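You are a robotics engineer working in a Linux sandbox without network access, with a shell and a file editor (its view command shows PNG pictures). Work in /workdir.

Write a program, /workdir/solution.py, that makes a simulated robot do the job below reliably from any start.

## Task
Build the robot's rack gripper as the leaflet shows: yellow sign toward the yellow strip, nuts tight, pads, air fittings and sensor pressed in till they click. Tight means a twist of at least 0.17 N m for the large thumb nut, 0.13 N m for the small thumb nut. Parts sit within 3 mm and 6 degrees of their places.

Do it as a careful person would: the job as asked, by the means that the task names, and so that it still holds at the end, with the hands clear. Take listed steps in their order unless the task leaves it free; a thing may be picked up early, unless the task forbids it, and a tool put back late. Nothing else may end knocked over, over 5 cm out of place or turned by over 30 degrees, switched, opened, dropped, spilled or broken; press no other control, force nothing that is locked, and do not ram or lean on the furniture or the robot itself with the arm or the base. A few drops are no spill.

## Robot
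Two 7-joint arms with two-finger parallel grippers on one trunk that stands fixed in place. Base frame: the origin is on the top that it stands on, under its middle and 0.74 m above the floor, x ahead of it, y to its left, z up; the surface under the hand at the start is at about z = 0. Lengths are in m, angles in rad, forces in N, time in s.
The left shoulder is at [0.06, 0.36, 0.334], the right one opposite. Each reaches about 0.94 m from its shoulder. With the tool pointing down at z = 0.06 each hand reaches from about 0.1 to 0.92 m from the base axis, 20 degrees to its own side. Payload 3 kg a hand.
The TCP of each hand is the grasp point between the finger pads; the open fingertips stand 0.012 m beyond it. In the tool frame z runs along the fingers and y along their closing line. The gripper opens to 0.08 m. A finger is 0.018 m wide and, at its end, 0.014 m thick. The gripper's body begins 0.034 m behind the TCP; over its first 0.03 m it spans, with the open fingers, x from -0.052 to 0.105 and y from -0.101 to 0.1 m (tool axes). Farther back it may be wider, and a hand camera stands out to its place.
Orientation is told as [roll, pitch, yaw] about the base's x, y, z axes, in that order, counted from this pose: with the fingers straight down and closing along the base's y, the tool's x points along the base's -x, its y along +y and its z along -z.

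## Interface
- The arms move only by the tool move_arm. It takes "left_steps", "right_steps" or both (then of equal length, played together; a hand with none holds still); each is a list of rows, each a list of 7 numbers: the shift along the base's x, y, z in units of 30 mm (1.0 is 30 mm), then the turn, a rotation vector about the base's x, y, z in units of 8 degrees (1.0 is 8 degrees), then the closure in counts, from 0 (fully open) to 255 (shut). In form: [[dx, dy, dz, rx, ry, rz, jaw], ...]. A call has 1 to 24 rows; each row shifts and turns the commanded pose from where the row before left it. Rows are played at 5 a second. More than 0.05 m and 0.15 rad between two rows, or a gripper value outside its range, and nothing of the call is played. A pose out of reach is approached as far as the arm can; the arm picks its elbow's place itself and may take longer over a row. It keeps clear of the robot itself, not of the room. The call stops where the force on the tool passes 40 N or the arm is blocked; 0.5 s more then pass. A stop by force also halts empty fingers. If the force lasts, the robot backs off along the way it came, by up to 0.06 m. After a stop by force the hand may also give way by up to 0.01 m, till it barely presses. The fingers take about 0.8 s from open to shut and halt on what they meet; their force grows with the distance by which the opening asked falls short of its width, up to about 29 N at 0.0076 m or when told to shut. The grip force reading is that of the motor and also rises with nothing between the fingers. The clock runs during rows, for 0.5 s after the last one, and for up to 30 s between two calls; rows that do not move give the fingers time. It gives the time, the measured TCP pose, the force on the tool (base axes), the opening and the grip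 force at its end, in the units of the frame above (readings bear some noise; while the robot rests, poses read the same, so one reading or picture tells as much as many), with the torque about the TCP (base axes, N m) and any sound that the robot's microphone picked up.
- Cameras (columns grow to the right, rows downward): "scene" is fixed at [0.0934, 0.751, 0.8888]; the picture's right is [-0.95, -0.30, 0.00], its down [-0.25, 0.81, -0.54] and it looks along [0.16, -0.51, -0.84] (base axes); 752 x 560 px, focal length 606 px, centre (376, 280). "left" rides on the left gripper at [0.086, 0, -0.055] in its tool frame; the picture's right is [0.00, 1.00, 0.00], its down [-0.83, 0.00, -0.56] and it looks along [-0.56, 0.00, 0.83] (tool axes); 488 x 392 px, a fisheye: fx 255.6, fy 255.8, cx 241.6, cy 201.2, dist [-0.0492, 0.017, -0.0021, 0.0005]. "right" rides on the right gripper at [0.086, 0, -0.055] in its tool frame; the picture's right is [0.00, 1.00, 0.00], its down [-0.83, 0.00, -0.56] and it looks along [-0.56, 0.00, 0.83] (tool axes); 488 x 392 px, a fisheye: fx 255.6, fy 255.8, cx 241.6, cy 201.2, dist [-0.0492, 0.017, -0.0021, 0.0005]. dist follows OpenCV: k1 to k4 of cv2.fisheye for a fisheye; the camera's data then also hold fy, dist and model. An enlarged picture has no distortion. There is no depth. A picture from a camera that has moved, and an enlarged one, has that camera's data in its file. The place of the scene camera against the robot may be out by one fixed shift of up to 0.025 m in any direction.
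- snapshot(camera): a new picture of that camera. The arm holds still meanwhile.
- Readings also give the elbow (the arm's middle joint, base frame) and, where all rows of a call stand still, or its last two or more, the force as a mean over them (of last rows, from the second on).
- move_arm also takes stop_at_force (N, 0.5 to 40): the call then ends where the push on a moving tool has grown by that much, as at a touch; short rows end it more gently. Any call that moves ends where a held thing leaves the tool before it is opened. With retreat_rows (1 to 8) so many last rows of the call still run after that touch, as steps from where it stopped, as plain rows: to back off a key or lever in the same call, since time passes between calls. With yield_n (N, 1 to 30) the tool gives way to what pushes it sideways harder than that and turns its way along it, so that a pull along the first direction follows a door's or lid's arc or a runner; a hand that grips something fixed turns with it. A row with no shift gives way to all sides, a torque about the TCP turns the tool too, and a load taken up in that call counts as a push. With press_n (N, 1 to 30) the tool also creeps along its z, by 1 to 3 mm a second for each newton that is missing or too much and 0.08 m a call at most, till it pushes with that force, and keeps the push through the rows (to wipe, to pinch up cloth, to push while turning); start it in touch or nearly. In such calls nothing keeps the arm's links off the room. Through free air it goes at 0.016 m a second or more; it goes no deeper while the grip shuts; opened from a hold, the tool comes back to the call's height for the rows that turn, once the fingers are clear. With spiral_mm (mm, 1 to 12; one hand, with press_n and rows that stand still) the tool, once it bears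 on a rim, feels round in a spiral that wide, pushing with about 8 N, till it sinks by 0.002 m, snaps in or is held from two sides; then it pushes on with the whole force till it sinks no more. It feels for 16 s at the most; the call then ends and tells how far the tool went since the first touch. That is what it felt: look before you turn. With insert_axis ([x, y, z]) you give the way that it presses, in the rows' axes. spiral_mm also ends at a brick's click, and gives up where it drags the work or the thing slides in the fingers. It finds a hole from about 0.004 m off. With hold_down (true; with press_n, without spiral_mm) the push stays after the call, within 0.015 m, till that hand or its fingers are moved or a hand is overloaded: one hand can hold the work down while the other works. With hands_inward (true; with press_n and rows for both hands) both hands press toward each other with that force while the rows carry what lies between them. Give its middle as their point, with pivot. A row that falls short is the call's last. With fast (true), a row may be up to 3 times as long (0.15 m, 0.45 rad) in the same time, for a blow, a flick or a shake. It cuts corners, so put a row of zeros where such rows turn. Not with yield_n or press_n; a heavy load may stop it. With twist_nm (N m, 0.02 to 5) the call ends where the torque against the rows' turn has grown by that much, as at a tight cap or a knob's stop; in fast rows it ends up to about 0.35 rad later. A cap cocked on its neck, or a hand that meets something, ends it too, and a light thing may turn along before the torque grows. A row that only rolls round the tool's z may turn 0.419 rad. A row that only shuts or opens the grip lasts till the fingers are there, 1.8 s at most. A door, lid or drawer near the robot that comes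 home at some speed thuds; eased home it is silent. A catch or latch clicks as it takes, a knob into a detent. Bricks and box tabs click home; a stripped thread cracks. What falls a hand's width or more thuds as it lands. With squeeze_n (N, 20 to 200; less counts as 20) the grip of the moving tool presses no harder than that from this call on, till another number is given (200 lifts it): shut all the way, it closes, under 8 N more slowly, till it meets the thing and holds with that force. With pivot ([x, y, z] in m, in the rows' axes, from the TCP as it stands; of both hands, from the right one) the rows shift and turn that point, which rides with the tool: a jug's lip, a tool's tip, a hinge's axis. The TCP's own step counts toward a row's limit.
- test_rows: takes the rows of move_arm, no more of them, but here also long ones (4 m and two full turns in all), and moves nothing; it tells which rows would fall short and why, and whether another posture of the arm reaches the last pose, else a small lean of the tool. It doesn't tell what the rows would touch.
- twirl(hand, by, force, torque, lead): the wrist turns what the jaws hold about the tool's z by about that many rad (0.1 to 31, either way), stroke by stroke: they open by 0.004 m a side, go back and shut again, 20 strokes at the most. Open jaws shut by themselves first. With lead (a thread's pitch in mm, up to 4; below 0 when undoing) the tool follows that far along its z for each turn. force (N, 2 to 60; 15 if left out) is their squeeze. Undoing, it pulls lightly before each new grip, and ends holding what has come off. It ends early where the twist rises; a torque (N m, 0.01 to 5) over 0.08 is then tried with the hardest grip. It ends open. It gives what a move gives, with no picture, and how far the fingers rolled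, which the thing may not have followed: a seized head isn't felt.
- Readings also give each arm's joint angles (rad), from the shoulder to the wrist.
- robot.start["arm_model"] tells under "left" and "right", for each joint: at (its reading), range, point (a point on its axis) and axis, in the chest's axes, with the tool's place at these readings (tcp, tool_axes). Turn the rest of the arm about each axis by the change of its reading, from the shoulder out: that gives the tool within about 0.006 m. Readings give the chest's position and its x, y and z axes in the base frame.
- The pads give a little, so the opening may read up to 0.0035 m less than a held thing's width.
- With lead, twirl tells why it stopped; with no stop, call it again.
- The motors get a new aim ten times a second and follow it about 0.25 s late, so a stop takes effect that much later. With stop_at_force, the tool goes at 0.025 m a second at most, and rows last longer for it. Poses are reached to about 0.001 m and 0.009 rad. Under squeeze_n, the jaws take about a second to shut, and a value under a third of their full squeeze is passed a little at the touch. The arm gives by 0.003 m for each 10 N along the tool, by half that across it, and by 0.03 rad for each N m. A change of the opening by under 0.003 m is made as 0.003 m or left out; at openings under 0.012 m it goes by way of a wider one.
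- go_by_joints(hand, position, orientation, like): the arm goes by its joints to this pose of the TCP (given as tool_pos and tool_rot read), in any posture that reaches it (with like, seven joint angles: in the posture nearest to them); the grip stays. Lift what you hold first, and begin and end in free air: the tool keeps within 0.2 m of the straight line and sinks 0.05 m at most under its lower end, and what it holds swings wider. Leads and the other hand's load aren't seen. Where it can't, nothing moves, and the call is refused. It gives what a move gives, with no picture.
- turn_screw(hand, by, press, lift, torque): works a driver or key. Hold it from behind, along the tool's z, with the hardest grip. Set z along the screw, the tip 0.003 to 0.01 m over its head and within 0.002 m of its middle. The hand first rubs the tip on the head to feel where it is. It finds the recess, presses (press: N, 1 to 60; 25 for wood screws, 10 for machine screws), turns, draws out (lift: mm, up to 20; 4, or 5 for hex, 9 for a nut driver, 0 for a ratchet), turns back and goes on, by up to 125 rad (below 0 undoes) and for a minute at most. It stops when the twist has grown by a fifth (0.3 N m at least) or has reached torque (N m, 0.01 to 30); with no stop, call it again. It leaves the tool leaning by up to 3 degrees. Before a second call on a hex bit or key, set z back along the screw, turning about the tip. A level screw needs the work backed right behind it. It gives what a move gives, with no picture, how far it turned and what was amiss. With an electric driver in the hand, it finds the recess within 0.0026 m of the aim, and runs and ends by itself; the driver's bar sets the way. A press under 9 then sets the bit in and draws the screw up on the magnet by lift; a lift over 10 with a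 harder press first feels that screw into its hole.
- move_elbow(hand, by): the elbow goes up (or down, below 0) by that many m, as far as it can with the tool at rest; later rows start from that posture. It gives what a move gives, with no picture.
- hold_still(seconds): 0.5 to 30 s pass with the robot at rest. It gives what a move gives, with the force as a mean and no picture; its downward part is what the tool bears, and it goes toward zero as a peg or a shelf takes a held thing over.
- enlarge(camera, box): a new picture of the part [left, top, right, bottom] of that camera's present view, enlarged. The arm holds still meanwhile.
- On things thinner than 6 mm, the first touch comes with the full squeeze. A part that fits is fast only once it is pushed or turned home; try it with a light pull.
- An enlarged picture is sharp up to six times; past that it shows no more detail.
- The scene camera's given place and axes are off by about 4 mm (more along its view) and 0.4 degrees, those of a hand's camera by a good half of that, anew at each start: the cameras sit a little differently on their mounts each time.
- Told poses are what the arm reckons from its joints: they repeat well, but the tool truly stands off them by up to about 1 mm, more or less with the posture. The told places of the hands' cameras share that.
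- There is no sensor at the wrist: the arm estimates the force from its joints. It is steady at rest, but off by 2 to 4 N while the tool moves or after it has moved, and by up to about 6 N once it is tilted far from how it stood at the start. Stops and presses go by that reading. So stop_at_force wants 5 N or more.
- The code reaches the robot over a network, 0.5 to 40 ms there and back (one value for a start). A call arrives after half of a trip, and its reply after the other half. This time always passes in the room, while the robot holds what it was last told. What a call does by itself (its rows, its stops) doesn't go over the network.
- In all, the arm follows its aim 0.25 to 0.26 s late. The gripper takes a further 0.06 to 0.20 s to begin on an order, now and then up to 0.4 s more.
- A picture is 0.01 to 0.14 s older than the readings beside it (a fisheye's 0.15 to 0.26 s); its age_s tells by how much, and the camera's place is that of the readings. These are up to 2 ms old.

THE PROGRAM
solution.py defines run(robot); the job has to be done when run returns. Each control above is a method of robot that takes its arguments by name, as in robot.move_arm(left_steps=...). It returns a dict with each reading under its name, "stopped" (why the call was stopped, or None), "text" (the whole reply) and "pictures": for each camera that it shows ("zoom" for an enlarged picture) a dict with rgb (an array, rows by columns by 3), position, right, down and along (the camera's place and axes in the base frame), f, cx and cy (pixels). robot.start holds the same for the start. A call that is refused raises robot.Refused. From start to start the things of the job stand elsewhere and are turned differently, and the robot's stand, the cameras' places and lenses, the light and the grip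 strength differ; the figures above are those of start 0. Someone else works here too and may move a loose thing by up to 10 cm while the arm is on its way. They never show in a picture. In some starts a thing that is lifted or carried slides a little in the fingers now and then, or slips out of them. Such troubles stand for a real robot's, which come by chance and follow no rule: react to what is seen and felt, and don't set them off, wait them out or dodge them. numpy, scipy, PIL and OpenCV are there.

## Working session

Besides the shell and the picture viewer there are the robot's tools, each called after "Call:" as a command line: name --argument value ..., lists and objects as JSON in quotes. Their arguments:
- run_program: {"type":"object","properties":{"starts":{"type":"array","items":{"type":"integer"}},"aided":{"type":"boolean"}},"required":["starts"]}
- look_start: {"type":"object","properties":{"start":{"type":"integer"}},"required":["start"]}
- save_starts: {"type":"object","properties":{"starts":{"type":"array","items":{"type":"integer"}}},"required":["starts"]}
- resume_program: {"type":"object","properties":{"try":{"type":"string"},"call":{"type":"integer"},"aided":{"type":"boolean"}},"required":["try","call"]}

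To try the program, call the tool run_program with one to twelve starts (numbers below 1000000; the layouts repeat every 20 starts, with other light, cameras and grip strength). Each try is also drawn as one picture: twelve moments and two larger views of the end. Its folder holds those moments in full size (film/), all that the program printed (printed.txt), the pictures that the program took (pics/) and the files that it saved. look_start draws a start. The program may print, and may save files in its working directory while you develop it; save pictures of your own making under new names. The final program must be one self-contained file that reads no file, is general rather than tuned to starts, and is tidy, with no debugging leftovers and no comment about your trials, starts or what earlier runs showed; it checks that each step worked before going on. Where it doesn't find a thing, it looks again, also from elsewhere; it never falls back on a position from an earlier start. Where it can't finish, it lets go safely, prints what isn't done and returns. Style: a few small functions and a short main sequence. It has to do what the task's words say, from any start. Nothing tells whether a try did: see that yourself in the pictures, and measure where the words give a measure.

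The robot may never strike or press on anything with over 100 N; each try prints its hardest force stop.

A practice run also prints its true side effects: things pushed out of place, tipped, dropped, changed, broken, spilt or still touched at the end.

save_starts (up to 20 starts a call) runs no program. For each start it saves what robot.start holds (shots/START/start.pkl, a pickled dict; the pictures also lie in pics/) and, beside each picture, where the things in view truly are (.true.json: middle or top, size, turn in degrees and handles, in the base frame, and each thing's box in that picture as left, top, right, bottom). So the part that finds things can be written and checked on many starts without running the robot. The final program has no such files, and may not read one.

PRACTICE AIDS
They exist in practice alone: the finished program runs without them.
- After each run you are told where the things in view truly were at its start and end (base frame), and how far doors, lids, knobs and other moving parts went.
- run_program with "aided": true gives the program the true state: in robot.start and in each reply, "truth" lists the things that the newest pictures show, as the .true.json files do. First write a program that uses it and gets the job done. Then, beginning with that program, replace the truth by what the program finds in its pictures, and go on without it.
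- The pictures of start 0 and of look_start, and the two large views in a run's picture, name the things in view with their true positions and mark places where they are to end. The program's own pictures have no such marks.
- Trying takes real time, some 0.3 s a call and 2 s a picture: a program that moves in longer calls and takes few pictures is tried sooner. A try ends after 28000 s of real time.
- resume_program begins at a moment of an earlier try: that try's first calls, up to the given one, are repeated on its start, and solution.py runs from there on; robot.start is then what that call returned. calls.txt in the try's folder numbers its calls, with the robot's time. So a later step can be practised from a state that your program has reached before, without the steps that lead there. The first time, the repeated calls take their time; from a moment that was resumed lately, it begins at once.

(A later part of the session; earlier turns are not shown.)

```bash
cd /workdir; cat src/f_arm.py src/g_room.py src/h_bench.py
```

```text
# ---------------------------------------------------------------- one arm and its camera

FRAME = np.array([488, 392])
OPEN = 80 * MM


def jaw_for(gap):
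    return int(np.clip(round(255 * (1 - gap / OPEN)), 0, 255))


def lean(yaw, tilt=0.0):
    """The tool's rotation with its camera at the heading yaw + 180 degrees; a tilt above 0 lifts the camera."""
    return turn(Z * yaw) @ turn(Y * tilt) @ DOWN


def aimed(point, yaw, tilt, distance):
    """The tool pose from which the camera looks straight at a point."""
    rotation = lean(yaw, tilt)
    return pose(point - rotation @ (CAMERA[:3, 3] + distance * CAMERA[:3, 2]), rotation)


def yaw_and_tilt(tool):
    """A tool's rotation as a tilt (a level rotation vector) followed by a yaw."""
    rotation = tool[:3, :3] @ DOWN
    tilt = aligning(Z, rotation[:, 2])
    yaw = heading((tilt.T @ rotation)[:, 0])
    return yaw, turn(-Z * yaw) @ Rotation.from_matrix(tilt).as_rotvec()


def between(start, end, step=45 * MM):
    """Poses along the straight way between two, without the first."""
    shift, spin = end[:3, 3] - start[:3, 3], turn_between(start, end)
    count = int(max(1, np.ceil(norm(shift) / step), np.ceil(norm(spin) / 0.14)))
    shares = np.arange(1, count + 1)[:, None] / count
    return list(pose(start[:3, 3] + shares * shift, turn(shares * spin) @ start[:3, :3]))


class Arm:
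    def __init__(self, robot, hand, readings):
        self.robot, self.hand, self.readings = robot, hand, readings
        self.kinematics = Kinematics(readings["arm_model"][hand], np.array(readings["chest position"]))
        self.lens = robot.start["pictures"][hand]
        self.side = 1 if hand == "left" else -1
        self.jaw, self.mount, self.strains, self.misses = 0, CAMERA, {}, []
        self.held = self.hold = self.first_hold = self.origin = None
        self.clicks = 0

    def read(self, name):
        return self.readings[f"{self.hand}_{name}"]

    @property
    def tool(self):
        return pose(self.read("tool_pos"), Rotation.from_euler("xyz", self.read("tool_rot")).as_matrix() @ DOWN)

    @property
    def gap(self):
        return self.read("finger_gap")

    @property
    def joints(self):
        return np.array(self.read("joint angles"))

    def call(self, control, **arguments):
        try:
            reply = getattr(self.robot, control)(**arguments)
        except self.robot.Refused as refusal:
            raise Trouble(f"{control} was refused: {refusal}") from None
        self.readings.update(reply)
        self.clicks += any(sound in str(reply.get("heard")) for sound in ("snap", "click"))
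        if self.held and "left the tool" in str(reply.get("stopped")):
            raise Trouble(f"the {self.held.kind.name} slipped out of the hand")
        return reply

    def strain(self, goal):
        """How hard a pose is to reach (inf: too hard); poses like those that the robot has ruled out count as harder."""
        key = np.round(goal[:3] * (12, 12, 12, 60)).astype(int).tobytes()
        if key not in self.strains:
            likeness = [np.exp(-np.sum(((miss - goal) * (2, 2, 2, 15)) ** 2)) for miss in self.misses]
            self.strains[key] = self.kinematics.strain(goal) + 3 * sum(likeness)
        return self.strains[key]

    def reaches(self, goal):
        if any(self.can_follow(self.arc(goal, 0.16, other_way)) for other_way in (False, True)):
            return True
        self.misses.append(goal)
        self.strains.clear()
        return False

    def can_follow(self, path):
        return "every row is in reach" in self.call("test_rows", **{f"{self.hand}_steps": self.rows(path)})["text"]

    def rows(self, path):
        path = np.array([self.tool] + list(path))
        steps = np.hstack([np.diff(path[:, :3, 3], axis=0) / (30 * MM), turn_between(path[:-1], path[1:]) / (8 * DEG)])
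        return [[*map(float, step), self.jaw] for step in steps]

    def play(self, rows, **options):
        for first in range(0, len(rows), 24):
            reply = self.call("move_arm", **{f"{self.hand}_steps": rows[first:first + 24]}, **options)
            if reply["stopped"]:
                break
        return reply

    def move(self, *goals, step=45 * MM, **options):
        path = [at for leg in zip((self.tool, *goals), goals) for at in between(*leg, step)]
        return self.play(self.rows(path + path[-1:] * 3), **options)

    def stay(self, count=1, **options):
        return self.play([[0, 0, 0, 0, 0, 0, self.jaw]] * count, **options)

    def settle(self, goal, point=(0, 0, 0), tolerance=0.3 * MM, tries=8):
        """Corrects the pose till a point that rides with the tool is at its goal."""
        for _ in range(tries):
            if norm(carry(self.tool, point) - carry(goal, point)) < tolerance and norm(turn_between(self.tool, goal)) < 0.012:
                break
            self.move(goal)

    def grip(self, gap, **options):
        self.jaw = jaw_for(gap)
        return self.stay(**options)

    def unwind(self):
        """Goes up and then by the joints to an easy posture."""
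        self.move(shifted(self.tool, Z * max(0, 0.36 - self.tool[2, 3])))
        yaw = float(heading(self.tool[:3, 3] - self.kinematics.shoulder)) / 2
        position = self.kinematics.shoulder + turn(Z * yaw) @ (0.45, 0, 0.08)
        self.call("go_by_joints", hand=self.hand, position=position.tolist(), orientation=[0, 0, yaw],
                  like=[-self.side * yaw, *self.kinematics.rest[1:].tolist()])

    def middle_yaw(self, point):
        """The tool's yaw over a point at which the wrist is halfway between its ends."""
        return heading(point - self.kinematics.shoulder) - self.side * 45 * DEG

    def roll(self, angle):
        """Rows that turn the tool about the upright."""
        count = int(np.ceil(abs(angle) / 0.35))
        return [[0, 0, 0, 0, 0, float(angle / count / (8 * DEG)), self.jaw]] * count

    def arc(self, goal, height, other_way=False):
        """Poses up to a height, round the arm's base and down to a goal; the wrist unwinds, unless told the other way."""
        ends = []
        for at in (self.tool, goal):
            offset, (yaw, tilt) = at[:3, 3] - self.kinematics.shoulder, yaw_and_tilt(at)
            bearing, middle = heading(offset), self.middle_yaw(at[:3, 3])
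            ends.append([bearing, norm(offset[:2]), max(at[2, 3], height), middle + wrap(yaw - middle), *tilt])
        ends = np.array(ends)
        ends[1, 3] -= other_way * np.copysign(2 * np.pi, ends[1, 3] - ends[0, 3])
        count = int(np.clip(np.ceil(max(abs(ends[1] - ends[0]) / (0.25, 0.15, 0.15, 0.5, 0.5, 0.5, 1))), 1, 14))
        path = [pose((*(self.kinematics.shoulder + turn(Z * bearing) @ X * radius)[:2], z), turn(Z * yaw) @ turn(tilt) @ DOWN)
                for bearing, radius, z, yaw, *tilt in np.linspace(*ends, count + 1)]
        return path[int(height <= self.tool[2, 3]):] + [goal] * int(height > goal[2, 3])

    def outline(self):
        """Points on the hand and on what it holds, in the tool's frame."""
        load = [carry(self.hold, self.held.shape.cloud[::4])] if self.held else []
        return np.concatenate([HAND_POINTS[::2], jaw_points(self.gap)[::3], *load])

    def picture(self, point, span):
        """An enlarged view, about span wide, of the place round a point."""
        local = carry(inverse(self.tool @ CAMERA), point)
        angle = np.arccos(unit(local)[2])
        bent = angle * np.polyval([*self.lens["dist"][::-1], 1], angle ** 2)
        half = np.clip(self.lens["f"] * np.arctan(span / 2 / norm(local)), 41, 195)
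        middle = np.array([self.lens["cx"], self.lens["cy"]]) + self.lens["f"] * bent * unit(local[:2])
        middle = np.clip(middle, half + 0.5, FRAME - half - 0.5)
        box = np.concatenate([middle - half, middle + half]).tolist()
        view = View(self.call("enlarge", camera=self.hand, box=box)["pictures"]["zoom"], self.mount, self.gap)
        if self.held:
            self.held.at = view.tool @ self.hold
        return view

    def calibrate(self, views, plate):
        """Finds how the camera truly sits on the hand, from views of the plate; gives the plate's pose."""
        for reach in (10, 5, 2.5, 1.5):
            pivot, slip = carry(plate, PLATE.middle), self.mount @ inverse(CAMERA)
            information = np.diag(np.array([0.05, 0.05, MM, 0.003, 0.003, 0.3] + [3 * MM] * 3 + [0.008] * 3) ** -2.0)
            pull = -information @ np.concatenate([Z * plate[2, 3], np.cross(Z, plate[:3, 2]), slip[:3, 3], turn_between(np.eye(4), slip)])
            for view in views:
                seen = fit(PLATE, plate, [view], reach * MM, (5 * MM,) * 3 + (0.02,) * 3)
                rows = edge_equations(PLATE, seen, view, 0.5 * MM, pivot)[0]
                spread = np.linalg.inv(rows.T @ rows + np.eye(6)) + np.diag([0.2 * MM] * 3 + [0.001] * 3) ** 2
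                spread /= max(share_borne_out(PLATE, seen, view) - 0.5, 0.01) ** 2 * 8
                axes = view.tool[:3, :3]
                link = np.block([[np.eye(6), -np.block([[axes, np.cross(axes.T, pivot - view.tool[:3, 3]).T], [0 * axes, axes]])]])
                information += link.T @ np.linalg.solve(spread, link)
                pull += link.T @ np.linalg.solve(spread, np.append(carry(seen, PLATE.middle) - pivot, turn_between(plate, seen)))
            step = np.linalg.solve(information, pull)
            self.mount, plate = pose(step[6:9], turn(step[9:])) @ self.mount, nudged(plate, step[:6], pivot)
            for view in views:
                view.camera = view.tool @ self.mount
        return plate


# ---------------------------------------------------------------- room to move

CORNER, CELLS = np.array([-0.1, -0.9]), np.array([1000, 1800])


def shell(xs, ys, zs, spacing):
    """Points all over the faces of a box."""
    limits = np.array([xs, ys, zs], float)
    points = grid(*[np.linspace(low, high, int(np.ceil((high - low) / spacing)) + 1) for low, high in limits])
    return points[(points[:, :, None] == limits).any((1, 2))] * MM


JAW_POINTS = np.concatenate([shell((-9, 9), (0, 14.5), (-5, 12), 2.5), shell((-11, 11), (8, 21), (-14, -5), 3),
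                             shell((-11, 11), (11, 27), (-34, -14), 3.5)])
HAND_POINTS = np.concatenate(
    [shell((-21, 21), (-104, 104), (-75, -34), 7), shell((-32, 32), (-104, 104), (-150, -75), 14),
     shell((-53, -28), (-17, 17), (-81, -44), 6), shell((70, 93), (-17, 17), (-90, -48), 7),
     shell((93, 107), (-17, 17), (-80, -54), 7), shell((20, 75), (-17, 17), (-100, -65), 10),
     lathe([(55, z) for z in range(-150, -300, -15)], sides=20) * MM])


def jaw_points(gap):
    points = JAW_POINTS + Y * gap / 2
    return np.concatenate([points, points * (1, -1, 1)])


@lru_cache(maxsize=400)
def stamps(shape, at):
    """The height of each solid of a shape, as patches of the millimetre grid."""
    at, patches = np.frombuffer(at).reshape(4, 4), []
    for corners, planes in zip(shape.solids, shape.planes):
        cells = (carry(at, corners)[:, :2] - CORNER) / MM
        low, high = np.clip([np.floor(cells.min(0)), np.ceil(cells.max(0)) + 1], 0, CELLS).astype(int)
        points = grid(*map(np.arange, low, high)) * MM + CORNER
        top, bottom = np.full(len(points), np.inf), np.full(len(points), -np.inf)
        for normal, offset in zip(planes[:, :3] @ at[:3, :3].T, planes[:, 3]):
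            level = (normal @ at[:3, 3] - offset - points @ normal[:2]) / (normal[2] if abs(normal[2]) > 1e-6 else 1e-6)
            top, bottom = (top, np.maximum(bottom, level)) if normal[2] < -1e-6 else (np.minimum(top, level), bottom)
        patches.append((tuple(map(slice, low, high)), np.where(top > bottom, top, 0).reshape(high - low)))
    return patches


class Relief:
    """How high some things stand on the table. From a pose that is clear of it, the way straight up is clear too."""

    def __init__(self, things):
        self.widened = {0: np.zeros(CELLS, np.float32)}
        for thing in things:
            for window, heights in stamps(thing.shape, thing.at.tobytes()):
                self.widened[0][window] = np.maximum(self.widened[0][window], heights)

    def height(self, points, margin=0):
        """The greatest height within margin (mm) of each point."""
        if margin not in self.widened:
            form = cv2.MORPH_ELLIPSE if 1 < margin < 7 else cv2.MORPH_RECT
            self.widened[margin] = cv2.dilate(self.widened[0], cv2.getStructuringElement(form, (2 * margin + 1,) * 2))
        cells = np.clip(((points[..., :2] - CORNER) / MM + 0.5).astype(int), 0, CELLS - 1)
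        return self.widened[margin][cells[..., 0], cells[..., 1]]

    def room(self, points, margin=0):
        return (points[..., 2] - self.height(points, margin)).min(-1)

    def admits(self, tool, gap, margin=1):
        return (self.room(carry(tool, jaw_points(gap)), margin) > 0.6 * MM
                and self.room(carry(tool, HAND_POINTS), margin + 3) > (1 + margin) * MM)


# ---------------------------------------------------------------- both arms among the things

FRAME_POSTS = [Thing(Kind("robot", Shape([("white", lathe([(radius, 0), (radius, 420)], at))], spacing=10)), np.eye(4))
               for radius, at in ((38, (0, 0)), (80, (60, 360)), (80, (60, -360)))]


class Bench:
    def __init__(self, robot):
        readings = dict(robot.start)
        self.arms = [Arm(robot, hand, readings) for hand in HANDS]
        self.plate, self.busy, self.reliefs = Thing(KINDS["tool plate"], np.eye(4)), None, {}
        self.things = [self.plate]
        self.add_to_work(self.plate)

    def loose(self, kind):
        return [thing for thing in self.things if thing.kind is kind and not thing.fitted]

    def lacks(self):
        return [kind for kind in KINDS.values() if kind.clamps and sum(thing.kind is kind for thing in self.things) < kind.count]

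    def forget(self, things):
        self.things = [thing for thing in self.things if thing not in things]

    def add_to_work(self, thing):
        """Takes note of a fitted part. The work is the plate with all such parts, as one thing."""
        thing.fitted, solids, outlines = True, [], []
        for part in (part for part in self.things if part.fitted):
            at = inverse(self.plate.at) @ part.at
            for total, items in zip((solids, outlines), part.shape.recipe):
                total += [(mark, carry(at, corners * MM) / MM) for mark, corners in items]
        self.work = Thing(Kind("work", Shape(solids, outlines, 2)), self.plate.at)

    def place_work(self, at):
        change = levelled(at, 0) @ inverse(self.plate.at)
        for thing in [self.work] + [thing for thing in self.things if thing.fitted]:
            thing.at = levelled(change @ thing.at, thing.at[2, 3])

    def reaches(self, arm, *goals):
        self.use(arm)
        return all(map(arm.reaches, goals))

    def relief(self, *without):
        things = [thing for thing in self.things + FRAME_POSTS if thing not in (*without, *(arm.held for arm in self.arms))]
        key = b"".join(thing.at.tobytes() for thing in things)
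        self.reliefs[key] = self.reliefs.pop(key, None) or Relief(things)
        self.reliefs = dict(list(self.reliefs.items())[-4:])
        return self.reliefs[key]

    def park(self, arm):
        self.travel(arm, pose((0.25, 0.68 * arm.side, 0.42), lean(45 * DEG * arm.side)), 0.3)

    def use(self, arm):
        """Takes the other arm out of this one's way."""
        other = self.arms[arm is self.arms[0]]
        if self.busy is not arm:
            self.park(other)
        self.busy = arm

    def is_clear(self, arm, path):
        """Whether the hand and its load keep off everything on the way, the straight ways up and down aside."""
        path = [at for leg in zip([arm.tool] + path, path) if norm((leg[1] - leg[0])[:2]).max() > 1e-6
                for at in [leg[0]] + between(*leg, 12 * MM)]
        return not path or self.relief().room(carry(np.array(path), arm.outline()), 7).min() > 7 * MM

    def route(self, arm, goal, lowest, then):
        for other_way in (False, True):
            paths = (arm.arc(goal, height, other_way) for height in np.arange(lowest, 0.45, 0.02))
            path = next((path for path in paths if self.is_clear(arm, path)), None)
            if path and arm.can_follow([*path, *then]):
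                return path
        return None

    def travel(self, arm, goal, lowest=0.0, then=()):
        """Goes to a pose in free air, as low as is safe, in a posture that also reaches the poses that are to follow."""
        path = self.route(arm, goal, lowest, then)
        if path is None:
            arm.unwind()
            path = self.route(arm, goal, lowest, then)
        if path is None:
            arm.reaches(goal)
            raise Trouble(f"the {arm.hand} arm finds no way to its goal")
        if arm.move(*path)["stopped"]:
            raise Trouble(f"the {arm.hand} arm was stopped on its way: {arm.readings['stopped']}")

    def outlooks(self, arm, point, distance):
        """Tool poses for a view of a point from above, and for slanting views from all round it."""
        def usable(poses):
            return [at for at in poses if arm.strain(at) < 1.1 and self.relief().room(carry(at, arm.outline()), 7) > 15 * MM]

        yaws = arm.middle_yaw(point) + np.arange(-160, 161, 20) * DEG
        above = sorted(usable(aimed(point, yaw, CAMERA_SLANT, distance) for yaw in yaws), key=arm.strain)
        ring = [at for yaw in yaws for at in usable(aimed(point, yaw, tilt, distance) for tilt in (0, 0.2))[:1]]
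        return above[:1], ring

    def look_round(self, point, span, distance, arms=None):
        """A view from above and three slanting ones, by the arm that gets round the point best."""
        options = {arm: self.outlooks(arm, point, distance) for arm in arms or self.arms}
        arm = max(options, key=lambda arm: 8 * len(options[arm][0]) + min(len(options[arm][1]), 13) + 2.5 * (arm is self.busy))
        above, ring = options[arm]
        sides = np.unique((np.array([0.1, 0.5, 0.9]) * len(ring)).astype(int)) if ring else []
        self.use(arm)
        views = []
        for at in above + [ring[side] for side in sides]:
            path = self.route(arm, at, 0, ())
            if path and not arm.move(*path)["stopped"]:
                views.append(arm.picture(point, span))
        if len(views) < 2:
            arm.unwind()
            raise Trouble(f"the {arm.hand} hand gets no good look at {point.round(2)}")
        return views
```

```bash
cd /workdir; cat src/i_find.py src/j_plan.py
```

```text
# ---------------------------------------------------------------- finding the things

SMALL_KINDS = [kind for kind in KINDS.values() if kind.small]
LEVELS = {KINDS[name]: level * MM for name, level in (("adapter plate", 18), ("gripper body", 11), ("gripper leaflet", 0),
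                                                      ("finger parts board", 0), ("gripper body board", 0))}
Sighting = namedtuple("Sighting", "score share thing")
score_of = attrgetter("score")


def loose_marks(view, things):
    """The pixels on edges that belong to none of these things."""
    claimed = np.zeros(view.size[::-1], np.uint8)
    width = int(np.ceil(2.5 + 2.5 * MM / view.pixel_size(view.on_level(view.size / 2, 0))))
    for shape, at in [(thing.shape, thing.at) for thing in things] + [screen[:2] for screen in view.screens]:
        lines = view.project(carry(at, shape.edge[shape.edges_from(carry(inverse(at), view.eye))]))[0]
        for pixel in lines[(abs(lines) < 2000).all(1)].astype(int):
            cv2.circle(claimed, pixel.tolist(), width, 1, -1)
        for patch in shape.cover:
            pixels, depth = view.project(carry(at, patch))
            if depth.min() > 0.02:
                outline = cv2.convexHull(pixels.astype(np.int32))
                cv2.polylines(cv2.fillConvexPoly(claimed, outline, 1), [outline], True, 1, 2 * width)
    return (view.edges[0] > 0.55) & (claimed == 0)


def sighting(thing, views, others):
    """Weighs a pose by the views, and by whether the thing then rests on something, neither sunk nor afloat."""
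    seen, found = sum(evidence(thing.shape, thing.at, view) for view in views) + (1e-6, 0)
    points = carry(thing.at, thing.kind.bulk)
    gaps = np.min([points[:, 2]] + [other.shape.distance(carry(inverse(other.at), points)) for other in others
                                    if norm(other.middle - thing.middle) < other.shape.radius + thing.shape.radius], axis=0)
    doubt = np.clip(2 * (gaps < -1.5 * MM).mean() - 0.06, 0, 0.25) + 0.1 * np.clip(gaps.min() / (2 * MM) - 1, 0, 1)
    share = found / seen - doubt * thing.kind.small
    return Sighting((share - 0.45) * seen, share, thing)


def refined(kind, at, views, others, level=False):
    slack = (0.2 * MM, 0.001) if level else (4 * MM, 0.25)
    reach, rounds = (3 * kind.step, 14) if kind.floor else (1.2 * kind.step, 9)
    at = fit(kind.shape, at, views, reach, (kind.step * 2,) * 2 + slack[:1] + slack[1:] * 2 + (0.25,), rounds)
    return max((sighting(Thing(kind, at @ double), views, others) for double in kind.doubles), key=score_of)


def polished(thing, views, others):
    """The best that comes of fitting a thing anew from poses round about its own."""
    starts = [nudged(thing.at, np.append(0 * axis, 0.2 * axis), thing.middle) for axis in (X, Y, Z, -X, -Y, -Z)]
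    starts += [thing.at @ double for double in thing.kind.doubles]
    return max((refined(thing.kind, at, views, others) for at in starts), key=score_of)


def overlap(one, other):
    if norm(one.middle - other.middle) > one.shape.radius + other.shape.radius:
        return False
    sunk = [(b.shape.distance(carry(inverse(b.at) @ a.at, a.shape.cloud)) < -MM).mean() for a, b in ((one, other), (other, one))]
    return max(sunk) > 0.04 or norm(one.middle - other.middle) < 9 * MM


def places_for(kind, view, middle, radius, others):
    """Spots round a point, on the table or on what stands there, where the view shows a sign of such a thing."""
    relief, places = Relief(others), middle * (1, 1, 0) + grid(*[np.arange(-radius, radius, kind.step)] * 2, [0])
    places = places[norm((places - middle)[:, :2]) < radius]
    levels = np.round([relief.height(places + step) for step in grid(*[(-0.4, 0, 0.4)] * 2, [0]) * kind.shape.radius], 3)
    places = np.unique(np.concatenate([places + Z * level[:, None] for level in np.sort(levels, axis=0)[::4]]), axis=0)
    places = places[view.frames(places + 10 * MM * Z)]
    columns, rows = view.project(places + 10 * MM * Z)[0].astype(int).T
    tints, signs = np.bincount(kind.shape.tint + 1)[1:], [loose_marks(view, others)]
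    if len(tints) and kind.small:
        signs.append(cv2.morphologyEx((view.tints[tints.argmax()] > 0.5).astype(np.uint8), cv2.MORPH_OPEN, np.ones((2, 2))))
    distances = [cv2.distanceTransform(1 - sign.astype(np.uint8), cv2.DIST_L2, 3)[rows, columns] for sign in signs]
    return places[np.max(distances, axis=0) * view.pixel_size(middle) < 0.45 * kind.shape.radius]


def recognise(kinds, views, middle, radius, others):
    """The things of these kinds that lie within a radius of a point, among some others that are known."""
    found, things = [], []
    for kind in kinds:
        places = places_for(kind, views[0], middle, radius + 5 * MM, others)
        found += [refined(kind, at, views, others) for at in guesses(kind, views, places, 12 if kind.small else 4)]
    for _, share, thing in sorted(found, key=score_of, reverse=True):
        if share > 0.45 and not any(overlap(thing, other) for other in things):
            _, share, thing = polished(thing, views, others)
            things += [thing] * bool(share > 0.56 and not any(overlap(thing, other) for other in things))
    return [thing for thing in things if norm((thing.middle - middle)[:2]) < radius]


def inspect(bench, point, kind):
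    """Looks closely at a place from all sides, and notes what lies there: small parts, or else a thing of this kind."""
    kinds, radius, span = (SMALL_KINDS, 50 * MM, 0.15) if kind.small else ([kind], 40 * MM, 0.24)
    point = np.append(point[:2], 15 * MM)
    views = bench.look_round(point, span, 0.23 if kind.small else 0.26)
    others = [thing for thing in bench.things if thing.fitted or thing.kind not in kinds]
    found = recognise(kinds, views, point, radius, others)
    bench.forget([old for old in bench.things if old not in others and (
        norm((old.middle - point)[:2]) < radius - 6 * MM or any(overlap(old, new) for new in found))])
    bench.things += found


def overview(bench, offset):
    """Pictures of the whole table from high up, each with the arm that took it."""
    left, right = bench.arms
    pictures = []
    for arm, x, y, tilt, distance, span in ((right, 0.4, -0.25, CAMERA_SLANT, 0.42, 0.48), (right, 0.4, 0.1, CAMERA_SLANT, 0.42, 0.48),
                                            (right, 0.52, 0.1, 0.2, 0.52, 0.8), (left, 0.4, 0.45, CAMERA_SLANT, 0.42, 0.48)):
        point = np.array([x, y, 0]) + offset
        bench.use(arm)
        bench.travel(arm, aimed(point, 0, tilt, distance), 0.33)
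        pictures.append((arm, arm.picture(point - X * 0.08 * (span < 0.5), span)))
    return pictures


def large_thing(kind, views, known):
    """The best sighting of an upright large thing; one that stands on the table is sought beside those known."""
    places = grid(np.arange(0.1, 0.75, kind.step), np.arange(-0.45, 0.7, kind.step), [LEVELS.get(kind, 0)])
    places = places[Relief([thing for thing in known if thing.kind.floor and kind.floor]).height(places, 50) == 0]
    poses = [at for view in views for at in guesses(kind, [view], places[view.frames(places)], 4)]
    poses = [at for number, at in enumerate(poses) if all(apart(kind, at, other) > kind.step for other in poses[:number])]
    best = max((refined(kind, at, views, [], True) for at in poses), key=score_of)
    return max(best, refined(kind, best.thing.at, views, [], True), key=score_of)


def cloth_heap(views):
    """A heap that holds whatever the views show of the cloth."""
    points = []
    for view in views:
        mask = cv2.morphologyEx((view.tints[TINTS.index("teal")] > 0.5).astype(np.uint8), cv2.MORPH_OPEN, np.ones((13, 13)))
        points += list(view.on_level(np.argwhere(mask)[::7, ::-1].astype(float), 0.03)[:, :2] / MM)
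    if len(points) < 30:
        return []
    rim = np.array(points)[ConvexHull(points).vertices]
    layers = [np.insert(rim.mean(0) + share * (rim - rim.mean(0)), 2, z, 1) for share, z in ((1.05, 0), (1.05, 50), (0.6, 145))]
    return [Thing(Kind("cloth", Shape([("teal", np.vstack(layers))], spacing=10)), np.eye(4))]


def unexplained(views, things):
    """Points of the table where the views show something unknown, and how strongly; straight lines hardly count."""
    points, weights = [], []
    for view in views:
        marks = loose_marks(view, things + FRAME_POSTS)
        total, *lean = (cv2.blur((marks * part).astype(np.float32), (21, 21))
                        for part in (1, np.cos(2 * view.edges[1]), np.sin(2 * view.edges[1])))
        points.append(view.on_level(np.argwhere(marks)[:, ::-1].astype(float), 15 * MM))
        weights.append((total - np.hypot(*lean))[marks])
    points, weights = np.concatenate(points), np.concatenate(weights)
    inside = ((points[:, :2] > (0.06, -0.44)) & (points[:, :2] < (0.68, 0.66))).all(1)
    return points, weights * inside * (Relief(FRAME_POSTS).height(points, 25) == 0)


def find_large_things(bench, views, kinds):
    for kind in kinds:
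        bench.forget(bench.loose(kind))
        if not any(thing.kind is kind for thing in bench.things):
            _, share, thing = large_thing(kind, views, bench.things)
            bench.things += [thing] * bool(share > (0.4 if kind.floor else 0.6))
        for view in views:
            view.screens += [(thing.shape, thing.at, MM) for thing in bench.loose(kind) if not kind.floor]


def find_work(bench, views):
    _, share, work = max((large_thing(bench.work.kind, [view], []) for view in views), key=score_of)
    if share < 0.45:
        raise Trouble("the tool plate isn't in sight")
    bench.place_work(work.at)


def survey(bench, offset=0 * X):
    """Finds the things on the table, and sets the hands' cameras right by the plate."""
    pictures = overview(bench, offset)
    views = [view for _, view in pictures]
    bench.things = [thing for thing in bench.things if thing.kind.name in KINDS] + cloth_heap(views)
    find_work(bench, views)
    find_large_things(bench, views[:3], [KINDS["gripper leaflet"]])
    for arm in [arm for arm in bench.arms if arm.mount is CAMERA]:
        bench.place_work(arm.calibrate(bench.look_round(bench.plate.middle, 0.25, 0.25, [arm]), bench.plate.at))
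    for arm, view in pictures:
        view.camera = view.tool @ arm.mount
    find_large_things(bench, views, LEVELS)
    visited = []
    while any(kind.small for kind in bench.lacks()) and len(visited) < 16:
        points, weights = unexplained(views[:2] + views[3:], bench.things)
        weights *= norm(points[:, None] - np.array(visited + [9 * X])).min(1) > 35 * MM
        if weights.max() < 0.04:
            break
        near = points[(norm(points - points[weights.argmax()]) < 50 * MM) & (weights > min(0.1, 0.7 * weights.max()))]
        visited.append((near.min(0) + near.max(0)) / 2)
        inspect(bench, visited[-1], SMALL_KINDS[0])


# ---------------------------------------------------------------- choosing a grip

HAND_CORNERS = HAND_POINTS[ConvexHull(HAND_POINTS).vertices][::2]
Move = namedtuple("Move", "cost thing arm grip width opening goal")


def tilt_of(tools):
    return np.arccos(np.clip(-tools[..., 2, 2], -1, 1))


def roughly_clear(relief, tools, widths):
    tips = grid((-9 * MM, 9 * MM), SIDES, [12 * MM]) * (1 + Y * (np.reshape(widths, (-1, 1, 1)) / 2 + 8 * MM - 1))
    return (relief.room(carry(tools, tips), 1) > 0.6 * MM) & (relief.room(carry(tools, HAND_CORNERS), 4) > 2 * MM)


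@lru_cache(maxsize=None)
def fouls(kind, index):
    """Whether a grip touches its part with more than the pads."""
    grip, width = kind.grips[0][index], kind.grips[1][index]
    for points, gap in ((jaw_points(width + 1.6 * MM), 0), (HAND_POINTS, 3 * MM)):
        points = carry(grip, points)
        points = points[norm(points - kind.shape.middle) < kind.shape.radius + gap]
        if len(points) and kind.shape.distance(points).min() < gap:
            return True
    return False


def tightness(relief, tool, width):
    """What it costs to have the open hand at a pose (inf: no room), and how far it may be open there."""
    for cost, spare, margin in ((0, 16, 4), (0.2, 10, 4), (0.5, 10, 1), (0.7, 16, 1), (1.0, 6, 1)):
        opening = max(width + spare * MM, 13 * MM)
        if relief.admits(tool, opening, margin):
            return cost, opening
    return np.inf, None


def candidates(bench, thing, stances, steepest):
    """Grips that may do, the most promising first: the cost so far, the grip's number and its goals."""
    grips, widths, flaws = thing.kind.grips
    picks = thing.at @ grips
    usable = np.nonzero((tilt_of(picks) < 62 * DEG) & (abs(picks[:, 2, 1]) < 0.6))[0]
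    usable = usable[roughly_clear(bench.relief(), picks[usable], widths[usable] + 2 * MM)]
    costs = flaws[usable] + tilt_of(picks[usable]) ** 2 + 3 * abs(picks[usable, 2, 1])
    found = []
    for extra, goals in stances:
        places = goals[0] @ grips[usable]
        fine = (tilt_of(places) < steepest) & (abs(places[:, 2, 1]) < 0.2)
        fine[fine] = carry(places[fine], HAND_CORNERS)[..., 2].min(-1) > 2 * MM
        found += [(cost, index, goals) for cost, index in zip((costs + extra + tilt_of(places) ** 2)[fine], usable[fine])]
    return sorted(found, key=lambda option: option[0])


def plan_move(bench, thing, stances, steepest=62 * DEG):
    """The easiest way to take a thing to a goal, or None. stances: a cost and goals that differ by yaw and shift only."""
    here, rest, best = bench.relief(), bench.relief(thing), []
    for cost, index, goals in candidates(bench, thing, stances, steepest)[:6000]:
        limit = best[3].cost if len(best) > 3 else np.inf
        if cost > limit:
            break
        grip, width = thing.kind.grips[0][index], thing.kind.grips[1][index]
        pick, places = thing.at @ grip, goals @ grip
        arms = [(arm.strain(pick) + 0.3 * (arm is not bench.busy), arm) for arm in bench.arms]
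        if cost + min(strain for strain, _ in arms) >= limit or not rest.admits(pick, width):
            continue
        cramp, opening = tightness(here, pick, width)
        if cost + cramp >= limit or fouls(thing.kind, index):
            continue
        ways = [(cost + cramp + strain + arm.strain(places[number]), arm, number)
                for number in np.nonzero(roughly_clear(rest, places, width))[0]
                for strain, arm in arms if cost + cramp + strain < limit]
        moves = [Move(total + tightness(rest, places[number], width)[0], thing, arm, grip, width, opening, goals[number])
                 for total, arm, number in sorted(ways, key=lambda way: way[0])[:12] if total < limit]
        best = sorted(best + [move for move in moves if move.cost < limit], key=lambda move: move.cost)[:12]
    return next((move for move in best if bench.reaches(move.arm, thing.at @ move.grip, move.goal @ move.grip)), None)
```

```bash
cd /workdir; cat src/k_skills.py src/l_job.py
```

```text
# ---------------------------------------------------------------- taking a part and putting it somewhere

SLIPS = [np.zeros(6)] + [side * np.array(slip) for side in SIDES
                         for slip in ((3 * MM, 0, 0, 0, 0, 0), (0, 0, 3 * MM, 0, 0, 0), (0, 0, 0, 0, 0.25, 0))]


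def span_for(thing):
    return min(0.2, max(0.07, 3 * thing.shape.radius))


def hover(bench, arm, tool, least):
    """The pose straight over another at which the hand and its load are well clear of everything."""
    return shifted(tool, Z * max(least, 10 * MM - bench.relief().room(carry(tool, arm.outline()), 7)))


def measure(bench, view, thing, reach, doubt, start=None):
    """Where a view shows a thing to be, and how well it bears that out."""
    view = view.behind([other for other in bench.things if other is not thing and other.kind.name in KINDS
                        and not (other.fitted and thing is bench.work)])
    at = fit(thing.shape, thing.at, [view], reach, doubt, start=start)
    return at, share_borne_out(thing.shape, at, view)


def check_place(bench, arm, thing, doubt, reach=3 * MM):
    """Looks whether a thing is where it should be, and notes its exact pose."""
    at, share = measure(bench, arm.picture(thing.middle, span_for(thing)), thing, reach, doubt)
    if share < 0.42:
        raise Missing(thing)
    thing.at = at


def check_hold(bench, arm, view):
    """Notes how the held part sits between the fingers; since it was first seen there it may have slid or swung."""
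    thing, axes = arm.held, np.kron(np.eye(2), view.tool[:3, :3])
    first = arm.first_hold is None
    latest, thing.at = view.tool @ arm.hold, view.tool @ (arm.hold if first else arm.first_hold)
    spread = axes @ np.diag([MM if first else 0.4 * MM, 0.5 * MM, 0.8 * MM, 0.03, 0.1, 0.03]) ** 2 @ axes.T
    spread[2, 2] += (0 if first else 1.5 * MM) ** 2
    fits = [measure(bench, view, thing, 2 * MM, np.linalg.inv(spread), nudged(latest, axes @ slip, view.tool[:3, 3]))
            for slip in SLIPS]
    thing.at, share = fits[np.argmax([share + 0.05 * (number == 0) for number, (_, share) in enumerate(fits)])]
    if share < 0.45:
        raise Trouble(f"the {thing.kind.name} doesn't sit in the hand as it should")
    arm.hold = inverse(view.tool) @ thing.at
    arm.first_hold = arm.hold if first else arm.first_hold


def check_work(bench, view, reach):
    """Notes where the work now stands."""
    at, share = measure(bench, view, bench.work, reach, (reach / 2, reach / 2, 0.5 * MM, 0.001, 0.001, 3 * reach))
    if share < 0.5:
        raise Missing(bench.plate)
    bench.place_work(at)


def lower(arm, goal, step=1.5 * MM):
    """Goes gently down to a pose or till something bears the load; gives the height that is left."""
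    for _ in range(2):
        if (arm.tool - goal)[2, 3] > 1.2 * MM:
            arm.move(shifted(goal, -2 * MM * Z), step=step, stop_at_force=9)
    return (arm.tool - goal)[2, 3]


def take(bench, move):
    arm, thing = move.arm, move.thing
    bench.use(arm)
    arm.grip(move.opening)
    bench.travel(arm, hover(bench, arm, thing.at @ move.grip, 30 * MM), then=[thing.at @ move.grip])
    check_place(bench, arm, thing, (2 * MM, 2 * MM, 0.7 * MM) + (0.03 if thing.kind.small else 0.005,) * 2 + (0.05,))
    tool = thing.at @ move.grip
    arm.move(tool, step=4 * MM, stop_at_force=12)
    if (arm.tool - tool)[2, 3] > 2 * MM and arm.move(tool, step=2 * MM, stop_at_force=12)["stopped"]:
        raise Missing(thing)
    arm.settle(tool, tolerance=0.7 * MM, tries=3)
    arm.grip(0)
    if not -4 * MM < arm.gap - move.width < 2 * MM:
        arm.grip(move.opening)
        raise Missing(thing)
    seen = inverse(arm.tool) @ thing.at
    arm.held, arm.origin = thing, arm.tool
    arm.hold, arm.first_hold = shifted(seen, -Y * (seen @ move.grip)[1, 3]), None
    arm.move(hover(bench, arm, arm.tool, 30 * MM), step=12 * MM)
    check_hold(bench, arm, arm.picture(carry(arm.tool @ arm.hold, thing.shape.middle), span_for(thing)))


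def let_go(bench, arm):
    """Opens the hand as far as there is room, and lifts it off."""
    opening = tightness(bench.relief(), arm.tool, arm.gap + MM)[1]
    arm.held.at, arm.held = arm.tool @ arm.hold, None
    arm.grip(opening or max(arm.gap + 7 * MM, 13 * MM))
    arm.move(hover(bench, arm, arm.tool, 30 * MM), step=12 * MM)


def set_down(bench, move):
    arm, thing = move.arm, move.thing
    tool = move.goal @ inverse(arm.hold)
    bench.travel(arm, hover(bench, arm, tool, 25 * MM), then=[tool])
    check_hold(bench, arm, arm.picture(carry(arm.tool @ arm.hold, thing.shape.middle), span_for(thing)))
    tool = move.goal @ inverse(arm.hold)
    arm.move(shifted(tool, 8 * MM * Z), step=12 * MM)
    lower(arm, tool)
    let_go(bench, arm)
    thing.at = move.goal


def line_up(bench, arm, base, place, rise):
    """Brings the held part just over its place on the base, by eye; gives the tool pose at which it is home."""
    def home():
        return base.at @ place @ inverse(arm.hold)

    thing = arm.held
    above = hover(bench, arm, shifted(home(), Z * rise), 15 * MM)
    bench.travel(arm, above, above[2, 3], then=[home()])
    check_work(bench, arm.picture(bench.plate.middle, 0.24), 6 * MM)
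    for clearance in (6 * MM, 2 * MM, 2 * MM):
        before = home()
        arm.move(shifted(before, Z * (rise + clearance)), step=12 * MM)
        view = arm.picture(carry(base.at @ place, Z * (rise + thing.shape.middle[2] / 2)), span_for(thing) + 0.02)
        check_hold(bench, arm, view)
        check_work(bench, view, 2 * MM)
        if base is not bench.plate:
            base.at = levelled(measure(bench, view, base, MM, (0.5 * MM,) * 3 + (0.001, 0.001, 0.01))[0], base.at[2, 3])
        if not bench.relief().admits(shifted(home(), MM * Z), arm.gap, 0):
            raise Trouble(f"there is no room for the hand as the {thing.kind.name} now sits in it")
        if clearance < 3 * MM and norm(carry(before, arm.hold[:3, 3]) - carry(home(), arm.hold[:3, 3])) < 0.7 * MM:
            break
    arm.settle(shifted(home(), Z * (rise + MM)), arm.hold[:3, 3])
    return home()


# ---------------------------------------------------------------- fitting the parts

def slide_on(bench, arm, base, place):
    """Lowers the held part into or over its seat, as far as it goes by itself."""
    kind = arm.held.kind
    rise, proud = WAYS[kind.shape]
    for _ in range(3):
        home = line_up(bench, arm, base, place, rise)
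        left = lower(arm, shifted(home, Z * proud))
        if left > 2.2 * MM:
            arm.stay(3, press_n=8, spiral_mm=4, insert_axis=[0, 0, -1])
            left = lower(arm, shifted(arm.tool, Z * (home[2, 3] + proud - arm.tool[2, 3])))
        if left < 2.2 * MM:
            return
        arm.move(shifted(arm.tool, Z * (home[2, 3] + rise + 6 * MM - arm.tool[2, 3])), step=6 * MM)
    raise Trouble(f"the {kind.name} doesn't go onto its seat")


def press_home(arm):
    """Pushes straight down, harder and harder, till there is a click."""
    for force in (28, 35):
        if arm.clicks == 0:
            arm.move(shifted(arm.tool, -16 * MM * Z), step=MM, stop_at_force=force - max(0.0, arm.read("force")[2]))
    return arm.clicks > 0


def stroke_arc(bench, nut, top, width):
    """The arm, and its poses over the widest clockwise stroke round a nut for which there is room."""
    relief, options = bench.relief(nut), []
    for arm, lift in product(bench.arms, (1, 2.5, 4)):
        yaws = arm.middle_yaw(nut.middle) + np.arange(140, -141, -5) * DEG
        poses = [pose((*nut.at[:2, 3], top + lift * MM), lean(yaw)) for yaw in yaws]
        costs = np.array([arm.strain(at) if relief.admits(at, width + 5 * MM) else np.inf for at in poses])
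        costs += lift / 20 + 0.2 * (arm is not bench.busy)
        options += [(costs[first:last].max() + 12 / (last - first), arm, poses[first:last])
                    for last in range(len(yaws) + 1) for first in range(max(0, last - 31), last - 6)]
    for cost, arm, poses in sorted(options, key=lambda option: option[0])[:40]:
        if cost < np.inf and bench.reaches(arm, poses[0], poses[-1]):
            return arm, poses
    raise Trouble(f"there is no room to turn the {nut.kind.name}")


def stroke(arm, poses, width, **options):
    """Grips anew at the start of the arc and turns along it; gives whether the twist stopped it."""
    start, end = (heading(at[:, 0]) for at in (poses[0], poses[-1]))
    arm.jaw = jaw_for(width + 5 * MM)
    arm.play([[0] * 6 + [arm.jaw]] * 2 + arm.roll(wrap(start - heading(arm.tool[:, 0]))) + [[0] * 6 + [arm.jaw]])
    arm.grip(0)
    if not -4 * MM < arm.gap - width < 2 * MM:
        raise Trouble("the nut isn't between the fingers")
    return bool(arm.play(arm.roll(wrap(end - start)), **options)["stopped"])


def tighten(bench, nut, seat):
    width = 2 * nut.shape.corners[:, 0].max()
    arm, poses = stroke_arc(bench, nut, seat[2, 3] + nut.shape.corners[:, 2].max(), width)
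    arm.grip(width + 5 * MM)
    bench.travel(arm, hover(bench, arm, poses[0], 20 * MM), then=poses[::3])
    check_place(bench, arm, nut, (MM, MM, 4 * MM, 0.03, 0.03, 0.01))
    poses = [pose((*nut.at[:2, 3], at[2, 3]), at[:3, :3]) for at in poses]
    arm.move(poses[0], step=4 * MM, stop_at_force=12)
    for number in range(70):
        if stroke(arm, poses, width, twist_nm=0.3):
            break
        if number % 6 == 5:
            check_place(bench, arm, nut, (0.3 * MM, 0.3 * MM, 4 * MM, 0.003, 0.003, 0.01))
    arm.stay(3)
    for _ in range(6):
        arm.play(arm.roll(-0.03) + [[0] * 6 + [arm.jaw]] * 3)
    arm.grip(width + 5 * MM)
    arm.stay(3)
    arm.move(hover(bench, arm, arm.tool, 20 * MM), step=12 * MM)
    check_place(bench, arm, nut, (MM, MM, 4 * MM, 0.03, 0.03, 0.01))
    nut.at = seat


def free_spots(bench, thing):
    """A few bare places of the table, with room round them, near a thing."""
    relief, spots = bench.relief(thing), []
    points = grid(np.arange(0.24, 0.6, 0.02), np.arange(-0.36, 0.5, 0.02), [0])
    crowding = 4 * (relief.height(points, 45) > 0) + 10 * relief.height(points, 70) + 5 * relief.height(points, 110)
    for point in points[np.argsort(crowding + norm(points - thing.middle) + 2 * abs(points[:, 0] - 0.42))]:
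        if len(spots) < 3 and all(norm(point - spot) > 0.08 for spot in spots):
            spots.append(point)
    return spots


def plan_regrip(bench, thing):
    """A move that lays a thing down in the open, in the handiest stance that one grip can bring it to."""
    goals = np.array([flat(*spot[:2], 0, yaw) for spot in free_spots(bench, thing) for yaw in np.arange(12) * 30 * DEG])
    for up in thing.kind.rests:
        stances = [(0, goals @ thing.kind.resting(up) @ twin) for twin in thing.kind.twins[:1 if up[2] else None]]
        move = plan_move(bench, thing, stances)
        if move:
            return move
    return None


def fetch(bench, kind, seat):
    """Gets a part of this kind into a hand, by a grip that can bring it to the seat."""
    for _ in range(5):
        things = bench.loose(kind)
        if not things:
            raise Missing(Thing(kind, seat))
        moves = [plan_move(bench, thing, [(0, seat @ kind.twins)]) for thing in things]
        move = min(filter(None, moves), key=attrgetter("cost"), default=None)
        if move:
            take(bench, move)
            return move
        neighbours = [other for other in bench.things if other.kind.small and not other.fitted and other not in things
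                      and any(norm(other.middle - thing.middle) < 0.08 for thing in things)]
        move = next(filter(None, (plan_regrip(bench, thing) for thing in things + neighbours)), None)
        if move is None:
            break
        take(bench, move)
        set_down(bench, move)
    raise Trouble(f"no grip is found for the {kind.name}")


def mount(bench, kind, base, place):
    move = fetch(bench, kind, base.at @ place)
    arm, thing = move.arm, move.thing
    place = place @ kind.twins[norm((base.at @ place @ kind.twins - move.goal)[:, :3, 0]).argmin()]
    arm.clicks = 0
    slide_on(bench, arm, base, place)
    if kind.shape in PUSH_FITS and not press_home(arm):
        print("NO CLICK")
    let_go(bench, arm)
    seat = base.at @ place
    thing.at = shifted(seat, Z * WAYS[kind.shape][1] * (kind.shape in NUTS))
    check_place(bench, arm, thing, (MM, MM, 3 * MM if kind.small else 0.5 * MM, 0.01, 0.01, 0.03))
    if kind.shape in NUTS:
        tighten(bench, thing, seat)
    thing.at = seat if len(kind.twins) == ROUND else levelled(thing.at, seat[2, 3])
    bench.add_to_work(thing)
    return thing


def recover(bench, trouble):
    """Frees the hands, and finds again whatever has gone astray."""
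    strays = [trouble.thing] if isinstance(trouble, Missing) else []
    for arm in bench.arms:
        if arm.held and arm.gap > 2 * MM:
            strays.append(arm.held)
            arm.move(hover(bench, arm, arm.tool, 30 * MM), step=12 * MM)
            bench.travel(arm, hover(bench, arm, arm.origin, 30 * MM), then=[arm.origin])
            arm.move(shifted(arm.origin, 10 * MM * Z), step=4 * MM, stop_at_force=12)
            lower(arm, arm.origin)
            let_go(bench, arm)
        elif arm.held:
            strays.append(arm.held)
            arm.held.at, arm.held = arm.tool @ arm.hold, None
        arm.move(hover(bench, arm, arm.tool, 0), step=12 * MM)
    for thing in strays:
        if thing is not bench.plate:
            bench.forget([thing])
            inspect(bench, thing.middle, thing.kind)
    if bench.plate in strays or bench.lacks():
        survey(bench, np.append(np.random.default_rng().uniform(-0.03, 0.03, 2), 0))


def install(bench, name, base, x, y, z, yaw=0.0):
    """Fits a part at a place (mm) on a base, trying again after each mishap."""
    for _ in range(6):
        try:
            return mount(bench, KINDS[name], base, flat(x * MM, y * MM, z * MM, yaw))
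        except Trouble as trouble:
            print(f"While fitting the {name}: {trouble}.")
            recover(bench, trouble)
    raise Trouble(f"the {name} isn't fitted")


def build(bench):
    survey(bench)
    for name, colour in (("red air fitting", "red"), ("green air fitting", "green"), ("rack sensor", "orange")):
        install(bench, name, bench.plate, *SOCKETS[colour], 25.5)
    install(bench, "adapter plate", bench.plate, 0, 0, 24.3)
    body = install(bench, "gripper body", bench.plate, 0, 0, 32.3)
    for side in SIDES:
        install(bench, "large thumb nut", bench.plate, 58 * side, 0, 38.3)
    fingers = [install(bench, "gripper finger", body, 0, 35 * side, 40, (1 - side) * 90 * DEG) for side in SIDES]
    for side in SIDES:
        install(bench, "small thumb nut", body, 0, 20 * side, 48)
    for finger in fingers:
        install(bench, "finger pad", finger, 0, 20, 30)


def run(robot):
    bench = Bench(robot)
    try:
        build(bench)
        print("The rack gripper is built.")
    except Trouble as trouble:
        print(f"The rack gripper isn't finished: {trouble}.")
```

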